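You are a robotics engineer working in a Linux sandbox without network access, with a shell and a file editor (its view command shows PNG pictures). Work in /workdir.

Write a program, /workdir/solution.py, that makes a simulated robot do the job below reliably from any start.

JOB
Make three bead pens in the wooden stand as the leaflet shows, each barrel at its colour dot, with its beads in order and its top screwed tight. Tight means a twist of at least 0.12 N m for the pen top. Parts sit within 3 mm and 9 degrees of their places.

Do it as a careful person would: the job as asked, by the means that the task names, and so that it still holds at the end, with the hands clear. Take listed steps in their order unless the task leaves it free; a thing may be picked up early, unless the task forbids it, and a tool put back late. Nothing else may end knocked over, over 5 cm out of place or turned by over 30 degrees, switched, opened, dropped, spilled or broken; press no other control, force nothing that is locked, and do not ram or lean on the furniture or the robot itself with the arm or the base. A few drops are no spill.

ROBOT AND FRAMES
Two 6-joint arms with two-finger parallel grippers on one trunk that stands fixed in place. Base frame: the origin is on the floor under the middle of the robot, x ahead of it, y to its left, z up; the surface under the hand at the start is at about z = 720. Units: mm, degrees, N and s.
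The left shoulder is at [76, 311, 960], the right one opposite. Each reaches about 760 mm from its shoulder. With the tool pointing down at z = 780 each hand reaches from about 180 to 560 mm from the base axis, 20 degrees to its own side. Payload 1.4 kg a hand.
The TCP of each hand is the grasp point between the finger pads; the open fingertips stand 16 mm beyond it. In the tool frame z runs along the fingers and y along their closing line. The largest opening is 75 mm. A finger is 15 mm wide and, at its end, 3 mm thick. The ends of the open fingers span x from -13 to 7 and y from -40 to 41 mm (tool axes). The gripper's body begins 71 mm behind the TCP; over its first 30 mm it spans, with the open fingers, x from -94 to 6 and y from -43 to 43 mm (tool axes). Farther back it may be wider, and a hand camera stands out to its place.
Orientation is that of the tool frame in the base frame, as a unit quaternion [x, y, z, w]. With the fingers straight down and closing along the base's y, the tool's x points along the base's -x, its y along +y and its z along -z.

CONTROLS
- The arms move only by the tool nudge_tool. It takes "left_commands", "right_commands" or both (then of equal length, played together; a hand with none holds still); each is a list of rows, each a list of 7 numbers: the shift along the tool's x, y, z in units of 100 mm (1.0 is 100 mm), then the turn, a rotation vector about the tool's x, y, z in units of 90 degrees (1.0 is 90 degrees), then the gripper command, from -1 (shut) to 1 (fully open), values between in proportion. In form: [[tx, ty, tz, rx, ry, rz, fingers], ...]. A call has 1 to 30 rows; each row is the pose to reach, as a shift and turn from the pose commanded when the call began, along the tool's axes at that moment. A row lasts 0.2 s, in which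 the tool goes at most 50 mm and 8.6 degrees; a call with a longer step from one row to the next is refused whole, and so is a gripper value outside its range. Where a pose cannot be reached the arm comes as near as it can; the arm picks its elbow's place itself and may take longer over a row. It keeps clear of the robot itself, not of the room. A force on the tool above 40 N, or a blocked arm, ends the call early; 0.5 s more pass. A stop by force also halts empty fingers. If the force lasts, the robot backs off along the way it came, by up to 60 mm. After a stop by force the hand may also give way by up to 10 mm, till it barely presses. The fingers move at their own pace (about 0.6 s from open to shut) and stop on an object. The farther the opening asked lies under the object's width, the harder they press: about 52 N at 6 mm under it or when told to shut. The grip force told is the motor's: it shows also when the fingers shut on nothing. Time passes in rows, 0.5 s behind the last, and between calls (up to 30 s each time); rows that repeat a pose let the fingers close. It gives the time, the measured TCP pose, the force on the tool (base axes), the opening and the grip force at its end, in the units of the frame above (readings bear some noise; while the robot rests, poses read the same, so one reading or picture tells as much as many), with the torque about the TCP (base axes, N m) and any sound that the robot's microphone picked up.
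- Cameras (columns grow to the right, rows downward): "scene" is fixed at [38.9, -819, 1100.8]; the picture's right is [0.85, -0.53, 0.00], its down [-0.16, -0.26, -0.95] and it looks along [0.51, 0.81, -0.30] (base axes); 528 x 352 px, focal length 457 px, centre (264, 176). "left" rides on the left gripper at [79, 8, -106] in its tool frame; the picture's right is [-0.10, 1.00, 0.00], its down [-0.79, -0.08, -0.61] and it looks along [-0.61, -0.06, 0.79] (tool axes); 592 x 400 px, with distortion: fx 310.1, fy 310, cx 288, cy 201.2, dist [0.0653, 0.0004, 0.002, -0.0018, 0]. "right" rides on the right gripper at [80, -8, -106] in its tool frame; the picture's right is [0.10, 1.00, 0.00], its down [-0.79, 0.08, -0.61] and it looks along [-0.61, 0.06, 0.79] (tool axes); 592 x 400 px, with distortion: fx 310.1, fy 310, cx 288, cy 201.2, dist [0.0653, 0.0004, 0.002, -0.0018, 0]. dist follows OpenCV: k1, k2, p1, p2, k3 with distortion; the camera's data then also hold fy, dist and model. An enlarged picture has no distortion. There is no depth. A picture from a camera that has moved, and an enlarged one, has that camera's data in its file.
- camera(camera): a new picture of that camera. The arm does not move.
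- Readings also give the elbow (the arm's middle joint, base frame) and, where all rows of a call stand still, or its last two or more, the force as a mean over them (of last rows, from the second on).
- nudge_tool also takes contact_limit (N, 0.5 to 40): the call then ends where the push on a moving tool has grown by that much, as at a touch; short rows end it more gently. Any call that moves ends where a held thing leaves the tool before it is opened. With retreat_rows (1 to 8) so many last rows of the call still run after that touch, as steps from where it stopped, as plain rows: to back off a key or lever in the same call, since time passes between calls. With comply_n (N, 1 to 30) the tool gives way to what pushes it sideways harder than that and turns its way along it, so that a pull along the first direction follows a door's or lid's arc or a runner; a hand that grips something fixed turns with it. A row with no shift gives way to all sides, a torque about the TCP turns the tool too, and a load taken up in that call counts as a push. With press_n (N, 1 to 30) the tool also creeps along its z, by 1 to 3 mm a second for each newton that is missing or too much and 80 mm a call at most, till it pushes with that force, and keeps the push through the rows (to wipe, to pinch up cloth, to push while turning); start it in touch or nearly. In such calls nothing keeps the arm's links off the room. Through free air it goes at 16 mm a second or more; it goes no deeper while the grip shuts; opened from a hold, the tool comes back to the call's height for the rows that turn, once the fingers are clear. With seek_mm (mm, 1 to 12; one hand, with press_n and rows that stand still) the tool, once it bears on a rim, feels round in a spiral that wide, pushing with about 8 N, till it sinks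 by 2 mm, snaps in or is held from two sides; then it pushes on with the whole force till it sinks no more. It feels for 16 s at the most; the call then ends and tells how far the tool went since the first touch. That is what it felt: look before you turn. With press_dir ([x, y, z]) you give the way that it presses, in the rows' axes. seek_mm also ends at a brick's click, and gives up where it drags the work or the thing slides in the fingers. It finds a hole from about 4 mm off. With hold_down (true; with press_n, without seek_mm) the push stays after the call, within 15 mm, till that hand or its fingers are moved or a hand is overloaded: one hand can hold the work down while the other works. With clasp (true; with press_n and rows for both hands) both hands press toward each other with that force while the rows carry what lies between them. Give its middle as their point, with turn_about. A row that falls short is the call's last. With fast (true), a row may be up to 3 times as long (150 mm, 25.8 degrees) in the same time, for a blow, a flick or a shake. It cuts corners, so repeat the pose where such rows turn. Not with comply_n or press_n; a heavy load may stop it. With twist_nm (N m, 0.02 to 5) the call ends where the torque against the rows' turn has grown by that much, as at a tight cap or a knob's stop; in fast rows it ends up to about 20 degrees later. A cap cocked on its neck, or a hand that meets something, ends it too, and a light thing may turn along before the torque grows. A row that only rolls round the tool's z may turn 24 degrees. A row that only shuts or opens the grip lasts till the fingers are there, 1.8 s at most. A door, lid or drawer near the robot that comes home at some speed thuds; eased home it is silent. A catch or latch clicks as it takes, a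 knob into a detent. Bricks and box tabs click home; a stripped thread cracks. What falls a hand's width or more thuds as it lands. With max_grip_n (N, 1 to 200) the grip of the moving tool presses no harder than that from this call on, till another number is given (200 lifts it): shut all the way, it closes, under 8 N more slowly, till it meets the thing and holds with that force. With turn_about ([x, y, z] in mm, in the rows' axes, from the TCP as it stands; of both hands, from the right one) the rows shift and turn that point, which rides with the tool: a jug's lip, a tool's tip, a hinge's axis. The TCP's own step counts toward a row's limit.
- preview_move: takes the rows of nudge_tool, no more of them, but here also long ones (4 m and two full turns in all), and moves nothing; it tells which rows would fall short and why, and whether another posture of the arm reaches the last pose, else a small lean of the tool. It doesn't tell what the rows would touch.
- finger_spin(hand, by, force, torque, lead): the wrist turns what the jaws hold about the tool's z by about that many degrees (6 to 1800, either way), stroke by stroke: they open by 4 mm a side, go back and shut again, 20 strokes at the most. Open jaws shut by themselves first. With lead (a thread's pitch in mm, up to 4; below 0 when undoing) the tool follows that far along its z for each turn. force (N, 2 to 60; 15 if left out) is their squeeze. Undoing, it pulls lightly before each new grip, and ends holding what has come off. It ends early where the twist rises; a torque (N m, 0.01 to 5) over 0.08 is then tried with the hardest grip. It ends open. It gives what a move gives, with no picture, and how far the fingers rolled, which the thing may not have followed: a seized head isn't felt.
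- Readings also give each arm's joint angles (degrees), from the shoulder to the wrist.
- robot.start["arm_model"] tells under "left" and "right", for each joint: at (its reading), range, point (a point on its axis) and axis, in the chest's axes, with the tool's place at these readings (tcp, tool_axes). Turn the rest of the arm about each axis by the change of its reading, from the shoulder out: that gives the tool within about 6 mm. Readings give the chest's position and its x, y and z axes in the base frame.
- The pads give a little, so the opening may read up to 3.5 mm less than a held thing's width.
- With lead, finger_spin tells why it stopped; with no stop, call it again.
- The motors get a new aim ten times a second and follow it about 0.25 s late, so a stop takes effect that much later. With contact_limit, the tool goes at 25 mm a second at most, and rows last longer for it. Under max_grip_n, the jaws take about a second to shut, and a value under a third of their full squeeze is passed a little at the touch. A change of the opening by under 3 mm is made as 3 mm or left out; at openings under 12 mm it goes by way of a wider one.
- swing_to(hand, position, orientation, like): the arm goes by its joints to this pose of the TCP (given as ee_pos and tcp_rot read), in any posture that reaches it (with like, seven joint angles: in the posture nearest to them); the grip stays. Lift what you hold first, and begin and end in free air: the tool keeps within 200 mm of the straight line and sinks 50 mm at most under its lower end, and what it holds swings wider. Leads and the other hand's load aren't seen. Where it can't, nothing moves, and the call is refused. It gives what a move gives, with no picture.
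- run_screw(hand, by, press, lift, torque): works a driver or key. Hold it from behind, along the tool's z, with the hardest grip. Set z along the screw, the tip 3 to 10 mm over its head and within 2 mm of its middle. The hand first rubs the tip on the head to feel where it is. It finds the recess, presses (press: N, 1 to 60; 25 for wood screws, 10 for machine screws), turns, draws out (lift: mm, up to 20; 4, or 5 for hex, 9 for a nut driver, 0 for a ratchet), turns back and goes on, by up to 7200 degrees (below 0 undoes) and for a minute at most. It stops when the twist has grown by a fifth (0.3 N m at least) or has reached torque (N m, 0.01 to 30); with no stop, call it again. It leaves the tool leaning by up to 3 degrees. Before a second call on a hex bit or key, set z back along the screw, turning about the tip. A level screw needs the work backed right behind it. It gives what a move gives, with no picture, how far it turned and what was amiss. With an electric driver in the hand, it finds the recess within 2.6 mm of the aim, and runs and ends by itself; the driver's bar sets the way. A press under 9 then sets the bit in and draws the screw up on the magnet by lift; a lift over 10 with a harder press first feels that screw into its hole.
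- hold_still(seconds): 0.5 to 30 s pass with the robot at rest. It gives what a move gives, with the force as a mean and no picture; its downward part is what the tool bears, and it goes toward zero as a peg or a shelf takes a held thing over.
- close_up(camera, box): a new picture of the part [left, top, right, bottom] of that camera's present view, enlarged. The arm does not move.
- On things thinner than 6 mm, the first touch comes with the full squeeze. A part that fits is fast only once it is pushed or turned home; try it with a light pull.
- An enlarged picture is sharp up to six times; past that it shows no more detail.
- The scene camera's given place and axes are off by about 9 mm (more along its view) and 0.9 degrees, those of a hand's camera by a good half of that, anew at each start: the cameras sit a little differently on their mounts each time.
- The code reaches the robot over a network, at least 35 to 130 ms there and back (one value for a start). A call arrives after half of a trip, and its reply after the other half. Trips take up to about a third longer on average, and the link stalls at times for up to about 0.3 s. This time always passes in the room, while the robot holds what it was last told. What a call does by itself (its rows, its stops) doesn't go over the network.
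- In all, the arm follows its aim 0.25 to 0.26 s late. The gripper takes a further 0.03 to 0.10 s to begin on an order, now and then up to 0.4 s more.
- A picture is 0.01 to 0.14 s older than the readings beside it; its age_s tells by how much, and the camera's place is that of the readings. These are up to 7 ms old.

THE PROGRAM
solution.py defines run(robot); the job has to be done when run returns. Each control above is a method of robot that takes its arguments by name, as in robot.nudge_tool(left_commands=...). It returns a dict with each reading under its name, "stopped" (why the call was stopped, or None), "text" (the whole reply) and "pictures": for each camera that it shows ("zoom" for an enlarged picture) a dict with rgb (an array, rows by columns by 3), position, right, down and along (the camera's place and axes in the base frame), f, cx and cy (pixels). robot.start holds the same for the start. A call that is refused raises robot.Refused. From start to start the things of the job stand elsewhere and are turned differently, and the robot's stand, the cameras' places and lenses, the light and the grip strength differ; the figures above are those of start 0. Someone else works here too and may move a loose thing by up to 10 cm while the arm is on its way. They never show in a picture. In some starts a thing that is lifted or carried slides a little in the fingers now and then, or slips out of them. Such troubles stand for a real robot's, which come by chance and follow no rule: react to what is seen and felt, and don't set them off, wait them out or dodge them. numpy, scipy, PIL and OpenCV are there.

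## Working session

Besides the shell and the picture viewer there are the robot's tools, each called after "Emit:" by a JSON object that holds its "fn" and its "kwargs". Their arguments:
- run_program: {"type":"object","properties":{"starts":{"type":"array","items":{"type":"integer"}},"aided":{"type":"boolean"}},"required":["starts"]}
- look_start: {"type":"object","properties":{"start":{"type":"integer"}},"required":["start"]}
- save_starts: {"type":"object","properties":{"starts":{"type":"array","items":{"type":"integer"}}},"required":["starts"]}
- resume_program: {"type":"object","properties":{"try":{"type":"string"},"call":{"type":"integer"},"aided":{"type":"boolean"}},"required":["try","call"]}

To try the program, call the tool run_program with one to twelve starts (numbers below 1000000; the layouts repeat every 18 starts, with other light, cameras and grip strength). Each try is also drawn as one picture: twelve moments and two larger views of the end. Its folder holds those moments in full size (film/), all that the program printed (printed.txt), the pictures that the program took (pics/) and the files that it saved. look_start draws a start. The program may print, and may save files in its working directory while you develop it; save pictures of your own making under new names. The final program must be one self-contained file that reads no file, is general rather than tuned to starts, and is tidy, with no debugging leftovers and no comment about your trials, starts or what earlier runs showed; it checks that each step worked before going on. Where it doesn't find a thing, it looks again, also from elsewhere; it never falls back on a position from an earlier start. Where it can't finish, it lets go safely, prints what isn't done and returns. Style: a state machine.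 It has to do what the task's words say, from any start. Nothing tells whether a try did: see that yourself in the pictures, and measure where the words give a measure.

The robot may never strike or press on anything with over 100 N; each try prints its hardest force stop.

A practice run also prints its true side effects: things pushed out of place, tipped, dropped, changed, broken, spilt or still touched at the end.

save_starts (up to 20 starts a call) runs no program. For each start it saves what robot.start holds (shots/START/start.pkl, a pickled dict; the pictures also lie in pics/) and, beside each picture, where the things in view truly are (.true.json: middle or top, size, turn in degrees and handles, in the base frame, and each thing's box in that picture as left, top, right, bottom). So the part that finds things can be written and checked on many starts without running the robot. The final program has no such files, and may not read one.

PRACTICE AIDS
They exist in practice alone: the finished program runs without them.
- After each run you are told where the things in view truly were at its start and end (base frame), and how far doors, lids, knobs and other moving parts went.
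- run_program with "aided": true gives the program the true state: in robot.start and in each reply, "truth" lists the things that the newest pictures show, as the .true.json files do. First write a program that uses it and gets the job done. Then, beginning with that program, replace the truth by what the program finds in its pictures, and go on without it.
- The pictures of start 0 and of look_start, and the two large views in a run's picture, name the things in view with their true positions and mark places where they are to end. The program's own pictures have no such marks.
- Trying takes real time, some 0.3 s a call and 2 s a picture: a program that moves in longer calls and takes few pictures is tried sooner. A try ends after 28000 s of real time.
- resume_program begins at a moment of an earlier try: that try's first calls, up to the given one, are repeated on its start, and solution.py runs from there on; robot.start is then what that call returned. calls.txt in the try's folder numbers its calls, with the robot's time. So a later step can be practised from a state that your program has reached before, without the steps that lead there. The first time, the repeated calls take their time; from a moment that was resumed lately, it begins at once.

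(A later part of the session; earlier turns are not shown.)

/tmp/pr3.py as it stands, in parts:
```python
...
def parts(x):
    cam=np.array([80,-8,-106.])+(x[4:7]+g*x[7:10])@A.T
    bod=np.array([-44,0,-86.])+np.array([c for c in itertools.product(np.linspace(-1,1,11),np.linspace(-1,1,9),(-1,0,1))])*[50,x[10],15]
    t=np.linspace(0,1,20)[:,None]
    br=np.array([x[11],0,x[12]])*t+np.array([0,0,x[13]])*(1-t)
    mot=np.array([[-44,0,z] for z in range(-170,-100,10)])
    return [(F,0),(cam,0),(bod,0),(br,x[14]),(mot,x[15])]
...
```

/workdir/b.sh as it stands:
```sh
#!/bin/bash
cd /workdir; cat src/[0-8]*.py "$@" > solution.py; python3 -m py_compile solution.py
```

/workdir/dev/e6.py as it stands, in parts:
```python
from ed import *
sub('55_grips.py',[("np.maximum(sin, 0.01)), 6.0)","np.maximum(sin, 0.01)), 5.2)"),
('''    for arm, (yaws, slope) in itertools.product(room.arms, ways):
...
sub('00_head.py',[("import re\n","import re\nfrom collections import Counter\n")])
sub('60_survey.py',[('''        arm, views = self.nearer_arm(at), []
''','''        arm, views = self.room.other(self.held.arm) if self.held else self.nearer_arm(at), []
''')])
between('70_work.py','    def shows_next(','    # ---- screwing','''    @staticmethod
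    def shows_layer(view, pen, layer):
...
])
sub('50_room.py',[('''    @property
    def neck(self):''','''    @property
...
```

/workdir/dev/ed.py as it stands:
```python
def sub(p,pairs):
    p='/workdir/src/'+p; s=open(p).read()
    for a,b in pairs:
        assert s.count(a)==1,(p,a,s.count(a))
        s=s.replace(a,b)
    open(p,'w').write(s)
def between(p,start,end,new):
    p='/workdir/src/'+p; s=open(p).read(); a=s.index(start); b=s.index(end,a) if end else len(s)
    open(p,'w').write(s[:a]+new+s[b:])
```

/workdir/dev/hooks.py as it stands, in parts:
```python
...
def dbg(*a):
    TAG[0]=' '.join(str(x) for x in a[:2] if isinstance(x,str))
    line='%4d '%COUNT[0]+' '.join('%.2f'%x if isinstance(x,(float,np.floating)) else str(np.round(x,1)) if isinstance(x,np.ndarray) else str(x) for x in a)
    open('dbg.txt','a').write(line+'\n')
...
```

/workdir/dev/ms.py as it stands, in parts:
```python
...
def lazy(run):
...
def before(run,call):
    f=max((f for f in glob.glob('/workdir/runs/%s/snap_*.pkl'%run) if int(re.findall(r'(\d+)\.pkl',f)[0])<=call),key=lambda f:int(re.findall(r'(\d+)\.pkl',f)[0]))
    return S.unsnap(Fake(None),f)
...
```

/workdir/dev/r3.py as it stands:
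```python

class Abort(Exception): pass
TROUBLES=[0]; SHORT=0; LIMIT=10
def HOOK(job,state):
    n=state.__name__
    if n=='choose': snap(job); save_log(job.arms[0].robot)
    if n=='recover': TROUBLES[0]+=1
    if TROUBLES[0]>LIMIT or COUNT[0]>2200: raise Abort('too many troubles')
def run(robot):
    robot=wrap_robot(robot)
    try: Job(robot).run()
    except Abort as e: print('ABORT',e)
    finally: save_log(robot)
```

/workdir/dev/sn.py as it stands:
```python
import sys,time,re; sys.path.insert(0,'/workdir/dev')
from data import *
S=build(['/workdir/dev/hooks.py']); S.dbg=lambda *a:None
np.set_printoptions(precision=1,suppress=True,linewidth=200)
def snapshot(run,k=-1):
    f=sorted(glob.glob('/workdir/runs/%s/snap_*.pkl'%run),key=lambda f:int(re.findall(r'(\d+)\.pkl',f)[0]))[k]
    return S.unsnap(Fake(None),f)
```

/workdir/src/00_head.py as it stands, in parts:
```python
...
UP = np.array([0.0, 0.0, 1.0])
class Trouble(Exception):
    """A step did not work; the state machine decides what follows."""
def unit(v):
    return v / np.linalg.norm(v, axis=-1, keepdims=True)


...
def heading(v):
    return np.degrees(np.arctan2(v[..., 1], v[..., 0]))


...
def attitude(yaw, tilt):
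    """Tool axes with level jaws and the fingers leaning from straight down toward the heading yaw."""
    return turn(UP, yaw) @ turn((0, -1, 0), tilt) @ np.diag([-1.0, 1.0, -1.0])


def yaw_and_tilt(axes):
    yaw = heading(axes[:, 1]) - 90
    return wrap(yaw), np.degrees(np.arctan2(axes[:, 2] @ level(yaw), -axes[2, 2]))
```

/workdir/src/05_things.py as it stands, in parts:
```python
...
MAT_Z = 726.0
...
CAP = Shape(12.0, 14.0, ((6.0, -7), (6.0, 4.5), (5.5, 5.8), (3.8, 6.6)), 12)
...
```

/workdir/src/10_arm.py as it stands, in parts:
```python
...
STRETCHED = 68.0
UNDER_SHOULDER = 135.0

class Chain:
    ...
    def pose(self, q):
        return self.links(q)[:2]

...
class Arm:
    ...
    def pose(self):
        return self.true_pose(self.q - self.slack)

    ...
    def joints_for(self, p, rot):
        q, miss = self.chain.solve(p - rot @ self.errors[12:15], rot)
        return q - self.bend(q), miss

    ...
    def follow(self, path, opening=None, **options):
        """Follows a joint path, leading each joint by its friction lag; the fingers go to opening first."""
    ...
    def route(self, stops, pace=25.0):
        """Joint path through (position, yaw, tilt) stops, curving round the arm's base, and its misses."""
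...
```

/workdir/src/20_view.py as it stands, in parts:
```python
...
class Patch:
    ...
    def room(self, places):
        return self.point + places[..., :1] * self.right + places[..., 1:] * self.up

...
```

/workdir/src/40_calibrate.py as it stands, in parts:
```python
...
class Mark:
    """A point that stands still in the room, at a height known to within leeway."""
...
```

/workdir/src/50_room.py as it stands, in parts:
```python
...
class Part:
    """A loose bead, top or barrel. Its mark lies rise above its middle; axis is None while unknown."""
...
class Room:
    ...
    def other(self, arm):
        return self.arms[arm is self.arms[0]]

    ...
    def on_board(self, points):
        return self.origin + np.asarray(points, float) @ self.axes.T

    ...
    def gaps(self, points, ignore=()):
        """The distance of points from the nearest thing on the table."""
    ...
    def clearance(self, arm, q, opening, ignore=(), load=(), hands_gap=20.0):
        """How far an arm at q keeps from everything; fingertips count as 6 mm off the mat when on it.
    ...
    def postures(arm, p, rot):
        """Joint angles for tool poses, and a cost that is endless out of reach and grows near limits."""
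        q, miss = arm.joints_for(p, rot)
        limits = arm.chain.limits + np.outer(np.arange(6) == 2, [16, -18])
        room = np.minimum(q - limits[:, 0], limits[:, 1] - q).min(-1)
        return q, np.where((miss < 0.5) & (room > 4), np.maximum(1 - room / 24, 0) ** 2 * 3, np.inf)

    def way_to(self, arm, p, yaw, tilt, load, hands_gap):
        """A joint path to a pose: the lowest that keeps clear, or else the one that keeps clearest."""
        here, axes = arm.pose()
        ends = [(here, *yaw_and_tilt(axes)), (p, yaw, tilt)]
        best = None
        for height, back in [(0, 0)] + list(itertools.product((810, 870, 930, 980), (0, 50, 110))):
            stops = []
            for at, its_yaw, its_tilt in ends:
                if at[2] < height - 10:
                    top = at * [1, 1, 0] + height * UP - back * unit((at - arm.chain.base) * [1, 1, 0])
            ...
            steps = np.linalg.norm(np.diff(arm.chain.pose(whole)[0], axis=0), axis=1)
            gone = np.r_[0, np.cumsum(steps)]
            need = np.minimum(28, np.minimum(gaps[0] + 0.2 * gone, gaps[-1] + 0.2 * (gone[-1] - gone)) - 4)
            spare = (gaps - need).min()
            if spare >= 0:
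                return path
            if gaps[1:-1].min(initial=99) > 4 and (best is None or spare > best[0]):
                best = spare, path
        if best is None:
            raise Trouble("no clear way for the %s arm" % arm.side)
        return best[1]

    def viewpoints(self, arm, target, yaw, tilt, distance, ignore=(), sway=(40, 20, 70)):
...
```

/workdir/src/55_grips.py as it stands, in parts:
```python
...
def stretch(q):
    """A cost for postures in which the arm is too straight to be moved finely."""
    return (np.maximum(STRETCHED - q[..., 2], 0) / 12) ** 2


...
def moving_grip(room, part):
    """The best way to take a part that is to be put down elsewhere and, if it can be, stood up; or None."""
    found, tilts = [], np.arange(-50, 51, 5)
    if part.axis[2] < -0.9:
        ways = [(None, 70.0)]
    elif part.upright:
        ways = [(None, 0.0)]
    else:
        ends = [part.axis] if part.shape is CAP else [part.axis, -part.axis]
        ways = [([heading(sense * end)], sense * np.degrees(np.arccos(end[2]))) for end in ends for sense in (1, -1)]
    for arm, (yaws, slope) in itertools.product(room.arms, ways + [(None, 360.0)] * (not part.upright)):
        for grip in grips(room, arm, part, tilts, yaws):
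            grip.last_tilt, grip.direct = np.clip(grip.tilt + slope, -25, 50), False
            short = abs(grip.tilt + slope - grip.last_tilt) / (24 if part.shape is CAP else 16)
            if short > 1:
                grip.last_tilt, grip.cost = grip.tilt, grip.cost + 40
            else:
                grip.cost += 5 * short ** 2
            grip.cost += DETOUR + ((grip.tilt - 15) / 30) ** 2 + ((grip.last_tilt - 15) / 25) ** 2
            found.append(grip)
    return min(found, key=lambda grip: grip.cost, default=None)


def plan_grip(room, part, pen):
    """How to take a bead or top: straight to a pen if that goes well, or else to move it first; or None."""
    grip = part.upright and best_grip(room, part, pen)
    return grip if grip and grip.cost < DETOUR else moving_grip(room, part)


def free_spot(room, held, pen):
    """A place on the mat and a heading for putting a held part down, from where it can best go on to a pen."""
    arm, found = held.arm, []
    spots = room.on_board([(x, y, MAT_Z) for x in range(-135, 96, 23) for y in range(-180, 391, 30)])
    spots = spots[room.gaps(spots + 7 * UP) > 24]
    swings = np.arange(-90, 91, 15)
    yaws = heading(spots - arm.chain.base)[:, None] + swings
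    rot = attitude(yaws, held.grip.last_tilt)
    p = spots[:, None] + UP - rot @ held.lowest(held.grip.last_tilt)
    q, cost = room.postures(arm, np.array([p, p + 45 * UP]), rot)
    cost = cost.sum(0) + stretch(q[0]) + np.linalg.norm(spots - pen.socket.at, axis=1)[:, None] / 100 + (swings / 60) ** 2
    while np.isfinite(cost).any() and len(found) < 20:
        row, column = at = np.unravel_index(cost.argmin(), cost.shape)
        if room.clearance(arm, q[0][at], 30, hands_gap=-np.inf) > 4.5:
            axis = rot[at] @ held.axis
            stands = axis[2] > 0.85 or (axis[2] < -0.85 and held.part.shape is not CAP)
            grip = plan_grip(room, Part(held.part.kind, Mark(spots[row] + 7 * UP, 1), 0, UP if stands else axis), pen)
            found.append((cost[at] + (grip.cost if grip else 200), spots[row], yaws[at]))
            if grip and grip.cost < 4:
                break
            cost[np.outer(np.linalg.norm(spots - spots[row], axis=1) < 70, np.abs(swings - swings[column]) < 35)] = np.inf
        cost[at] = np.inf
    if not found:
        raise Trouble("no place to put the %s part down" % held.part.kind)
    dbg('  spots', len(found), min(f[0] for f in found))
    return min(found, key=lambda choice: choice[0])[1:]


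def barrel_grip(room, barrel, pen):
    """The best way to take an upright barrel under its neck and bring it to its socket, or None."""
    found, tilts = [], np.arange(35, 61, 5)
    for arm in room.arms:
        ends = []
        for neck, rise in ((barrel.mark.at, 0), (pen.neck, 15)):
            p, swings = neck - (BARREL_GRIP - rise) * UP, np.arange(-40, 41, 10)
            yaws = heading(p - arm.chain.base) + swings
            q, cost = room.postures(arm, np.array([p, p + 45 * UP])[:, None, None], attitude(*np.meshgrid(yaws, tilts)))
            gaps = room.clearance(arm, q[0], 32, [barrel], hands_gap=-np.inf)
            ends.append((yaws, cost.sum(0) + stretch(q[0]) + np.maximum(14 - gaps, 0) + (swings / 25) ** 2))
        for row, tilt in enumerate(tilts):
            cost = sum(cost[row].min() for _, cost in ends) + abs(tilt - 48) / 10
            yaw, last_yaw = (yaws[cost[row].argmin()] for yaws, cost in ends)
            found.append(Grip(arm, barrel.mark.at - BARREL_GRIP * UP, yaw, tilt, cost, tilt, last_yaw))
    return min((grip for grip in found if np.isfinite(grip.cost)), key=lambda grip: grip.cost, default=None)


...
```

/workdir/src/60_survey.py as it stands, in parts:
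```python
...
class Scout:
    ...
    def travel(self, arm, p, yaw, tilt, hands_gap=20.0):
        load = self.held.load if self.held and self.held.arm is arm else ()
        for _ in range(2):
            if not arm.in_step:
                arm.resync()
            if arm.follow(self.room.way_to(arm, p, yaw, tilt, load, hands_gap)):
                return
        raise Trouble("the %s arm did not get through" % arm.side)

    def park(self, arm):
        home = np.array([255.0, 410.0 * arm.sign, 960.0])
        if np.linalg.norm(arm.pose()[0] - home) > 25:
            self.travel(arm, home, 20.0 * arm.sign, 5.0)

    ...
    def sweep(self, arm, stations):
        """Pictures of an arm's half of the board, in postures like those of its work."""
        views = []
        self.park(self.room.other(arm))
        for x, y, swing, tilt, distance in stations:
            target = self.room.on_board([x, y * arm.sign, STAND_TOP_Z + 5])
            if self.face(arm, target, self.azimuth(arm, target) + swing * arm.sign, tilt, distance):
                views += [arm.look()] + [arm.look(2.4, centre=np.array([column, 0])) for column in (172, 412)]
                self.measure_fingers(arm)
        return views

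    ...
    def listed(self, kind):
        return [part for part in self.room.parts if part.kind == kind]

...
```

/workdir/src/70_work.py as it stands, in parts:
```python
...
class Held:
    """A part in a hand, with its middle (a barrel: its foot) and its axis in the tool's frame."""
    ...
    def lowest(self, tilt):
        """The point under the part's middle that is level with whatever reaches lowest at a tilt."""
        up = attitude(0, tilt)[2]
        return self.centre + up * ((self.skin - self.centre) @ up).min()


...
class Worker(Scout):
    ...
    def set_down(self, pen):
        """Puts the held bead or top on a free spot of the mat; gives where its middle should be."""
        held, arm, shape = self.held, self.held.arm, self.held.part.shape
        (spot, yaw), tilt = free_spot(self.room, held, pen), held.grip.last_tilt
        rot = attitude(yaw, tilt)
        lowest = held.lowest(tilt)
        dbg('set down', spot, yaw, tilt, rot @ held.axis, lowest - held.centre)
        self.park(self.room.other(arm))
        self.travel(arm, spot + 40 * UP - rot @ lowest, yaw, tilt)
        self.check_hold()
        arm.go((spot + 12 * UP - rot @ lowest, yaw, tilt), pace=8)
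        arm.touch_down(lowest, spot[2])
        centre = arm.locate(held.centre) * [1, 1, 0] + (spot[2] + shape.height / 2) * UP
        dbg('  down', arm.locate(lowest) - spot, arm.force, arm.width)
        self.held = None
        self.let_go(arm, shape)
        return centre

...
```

```bash
cd /workdir; sed -i 's/^UNDER_SHOULDER = 135.0/UNDER_SHOULDER = 200.0/' src/10_arm.py; cd dev; cat > t2.py <<'E'
from ms import *
L,V,view=lazy('039_start75'); j=before('039_start75',430); arm=j.arms[1]
j.room.parts=[p for p in j.room.parts if p.kind!='blue']
for n in (428,447):
    c=[c for c in L['calls'] if c['n']==n][0]; arm.q=c['q']; arm.width=arm.opening=14
    here,axes=arm.pose(); print('here',here,arm.q)
    for h in (810,870,930):
      for back in (0,110):
        ends=[(here,*S.yaw_and_tilt(axes)),(np.array([452.6,-204,780]),88,-35)]; stops=[]
        for at,y,t in ends:
            top=at*[1,1,0]+h*S.UP-back*S.unit((at-arm.chain.base)*[1,1,0]); top[0]=max(top[0],205); stops.append((top,y,t))
        path,miss=arm.route(stops+ends[1:])
        print(h,back,'miss',miss.max().round(1),'elbow',path[:,2].max().round(),'gaps',j.room.clearance(arm,np.vstack([arm.q,path]),14).round().astype(int))
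print(arm.chain.limits)
E
python3 t2.py
```

```text
here [ 168.8 -226.4  755.2] [ 20.4  42.  128.1  43.4  82.9  12.6]
810 0 miss 0.0 elbow 125.0 gaps [ 11  21  29  30  28  20   8  -6 -14 -14 -13 -14 -11  -3   2  11  20  31  33  27  27  27]
810 110 miss 0.0 elbow 126.0 gaps [ 11  21  32  31  30  39  47  52  52  44  33  23  14   8   2  -1  -5 -11 -17 -21 -23 -23 -14   8  15  27]
870 0 miss 6.7 elbow 127.0 gaps [11 21 15 13 21 28 42 28 14  4  0  5  4  2  0  8 15 24 32 38 33 27 27 27 27 27]
870 110 miss 0.0 elbow 127.0 gaps [ 11  24  20  16  20  25  29  37  46  55  63  57  47  38  30  24  20  16   9   4   1   1   2  -4 -15  -3  15  24  27]
930 0 miss 80.9 elbow 127.0 gaps [11 20 12  5 10 14 24 41 62 70 61 47 38 37 36 33 33 39 38 32 26 23 20 19 18 25 27 27 27 27 27 27]
930 110 miss 0.0 elbow 128.0 gaps [11 21 15  9 14 18 27 43 63 68 73 80 86 86 79 73 68 64 59 55 50 47 44 42 41 22  6  4  5 11 24 30 27]
here [ 165.3 -225.3  791. ] [ 20.4  37.2 126.9  52.7  82.   12.3]
810 0 miss 0.0 elbow 122.0 gaps [  6  16  29  28  18   7  -7 -13 -16 -12 -16 -11  -5   1  10  20  31  33  27  27  27]
810 110 miss 0.0 elbow 125.0 gaps [  6  14  20  25  29  38  46  53  52  43  32  22  13   6   0  -3  -7 -12 -18 -22 -23 -23 -14   8  15  27]
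870 0 miss 14.1 elbow 124.0 gaps [ 6  2  7 17 27 41 24 10 -1 -4  3  4  2  2  7 17 26 33 38 33 27 27 27 27 27]
870 110 miss 0.0 elbow 125.0 gaps [  6   5   7  15  22  28  36  45  54  63  56  46  37  29  23  18  15   8   3   0   0   2  -4 -15  -3  15  24  27]
930 0 miss 91.1 elbow 125.0 gaps [ 6 -2  0  7 18 39 62 69 51 37 31 31 30 27 31 41 34 28 24 21 19 18 18 25 27 27 27 27 27 27]
930 110 miss 3.0 elbow 126.0 gaps [ 6  1  2  9 15 27 44 62 68 73 79 86 84 76 70 66 63 58 54 50 46 44 42 41 22  6  4  5 11 24 30 27]
[[-148.  173.]
 [ -88.  118.]
 [   2.  175.]
 [ -88.   88.]
 [   2.  178.]
 [-118.  118.]]
```

```bash
cd /workdir/dev; cat > e1.py <<'E'
from ed import *
sub('55_grips.py',[("grip.last_tilt, grip.cost = grip.tilt, grip.cost + 40","grip.last_tilt, grip.cost = max(grip.tilt, -5), grip.cost + 40")])
between('55_grips.py','def free_spot(','def barrel_grip(','''def free_spot(room, held, pen):
    """A place on the mat and a heading for putting a held part down, from where it can best go on to a pen."""
    arm, tilt, found = held.arm, held.grip.last_tilt, []
    spots = room.on_board([(x, y, MAT_Z) for x in range(-135, 96, 23) for y in range(-180, 391, 30)])
    spots = spots[room.gaps(spots + 7 * UP) > 24]
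    swings = np.arange(-90, 91, 15)
    yaws = heading(spots - arm.chain.base)[:, None] + swings
    rot = attitude(yaws, tilt)
    p = spots[:, None] + UP - rot @ held.lowest(tilt)
    q, cost = room.postures(arm, np.array([p, p + 40 * UP]), rot)
    farness = np.linalg.norm(spots - pen.socket.at, axis=1)[:, None] / 100
    cost = cost.sum(0) + stretch(q[0]) + farness + (swings / 60) ** 2
    while np.isfinite(cost).any() and len(found) < 20:
        row, column = at = np.unravel_index(cost.argmin(), cost.shape)
        own_cost, cost[at] = cost[at], np.inf
        if room.clearance(arm, q[0][at], 30, hands_gap=-np.inf) < 4.5:
            continue
        alike = np.linalg.norm(spots - spots[row], axis=1) < 70, np.abs(swings - swings[column]) < 35
        cost[np.outer(*alike)] = np.inf
        if room.way_to(arm, p[at] + 40 * UP, yaws[at], tilt, held.load) is None:
            continue
        axis = rot[at] @ held.axis
        stands = axis[2] > 0.85 or (axis[2] < -0.85 and held.part.shape is not CAP)
        grip = plan_grip(room, Part(held.part.kind, Mark(spots[row] + 7 * UP, 1), 0, UP if stands else axis), pen)
        found.append((own_cost + (grip.cost if grip else 200), spots[row], yaws[at]))
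        if grip and grip.cost < 4:
            break
    if not found:
        raise Trouble("no place to put the %s part down" % held.part.kind)
    dbg('  spots', len(found), min(f[0] for f in found))
    return min(found, key=lambda choice: choice[0])[1:]


''')
sub('50_room.py',[('''    def way_to(self, arm, p, yaw, tilt, load, hands_gap):
        """A joint path to a pose: the lowest that keeps clear, or else the one that keeps clearest."""''','''    def way_to(self, arm, p, yaw, tilt, load, hands_gap=20.0):
        """A joint path to a pose: the lowest that keeps clear, or else the one that keeps clearest; or None."""'''),
('''        if best is None:
            raise Trouble("no clear way for the %s arm" % arm.side)
        return best[1]
''','''        return best and best[1]
''')])
sub('60_survey.py',[('''            if arm.follow(self.room.way_to(arm, p, yaw, tilt, load, hands_gap)):
                return
''','''            path = self.room.way_to(arm, p, yaw, tilt, load, hands_gap)
            if path is None:
                raise Trouble("no clear way for the %s arm" % arm.side)
            if arm.follow(path):
                return
''')])
sub('70_work.py',[('''        (spot, yaw), tilt = free_spot(self.room, held, pen), held.grip.last_tilt
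''','''        self.park(self.room.other(arm))
        (spot, yaw), tilt = free_spot(self.room, held, pen), held.grip.last_tilt
'''),('''lowest - held.centre)
        self.park(self.room.other(arm))
''','''lowest - held.centre)
''')])
E
python3 e1.py; cat > t2.py <<'E'
from ms import *
S.dbg=print
for run,n0,n,kind in (('039_start75',430,447,'blue'),('039_start78',565,571,'green')):
    L,V,view=lazy(run); j=before(run,n0); arm=j.arms[1]; pen=[p for p in j.room.pens if p.due==kind][0]
    part=j.listed(kind)[0]; j.room.tried=[]; grip=S.plan_grip(j.room,part,pen); print(part.centre,part.axis,grip.yaw,grip.tilt,grip.last_tilt,grip.cost)
    j.room.parts.remove(part); o=j.arms[0]; o.q=o.joints_for(np.array([255,410,960.]),S.attitude(20,5))[0]
    c=[c for c in L['calls'] if c['n']==n][0]; arm.q=arm.joints_for(c['p']+[30*(n==447),0,0],S.attitude(*c['yt']))[0]; arm.width=arm.opening=14
    held=S.Held(arm,part,grip,grip.rot.T@(part.centre-grip.p),grip.rot.T@part.axis,14)
    t=time.time(); print(S.free_spot(j.room,held,pen),time.time()-t)
E
python3 t2.py
```

```text
[ 162.1 -227.3  727.3] [-0.9  0.3  0.2] 5.466379415549042 -35 -5 77.59156240125763
  spots 20 30.781689789535935
(array([ 314.3, -232.6,  726. ]), np.float64(14.853730031133578)) 57.772340297698975
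[ 250.3 -282.5  727. ] [-0.9 -0.5  0.2] 30.00000000000001 -40 50.0 49.04297118047785
  spots 1 0.9218655037586545
(array([450.1, -95.4, 726. ]), np.float64(27.66408847030426)) 1.5302655696868896
```

```bash
cd /workdir; ./b.sh dev/hooks.py dev/r3.py
```

```text
(no output)
```

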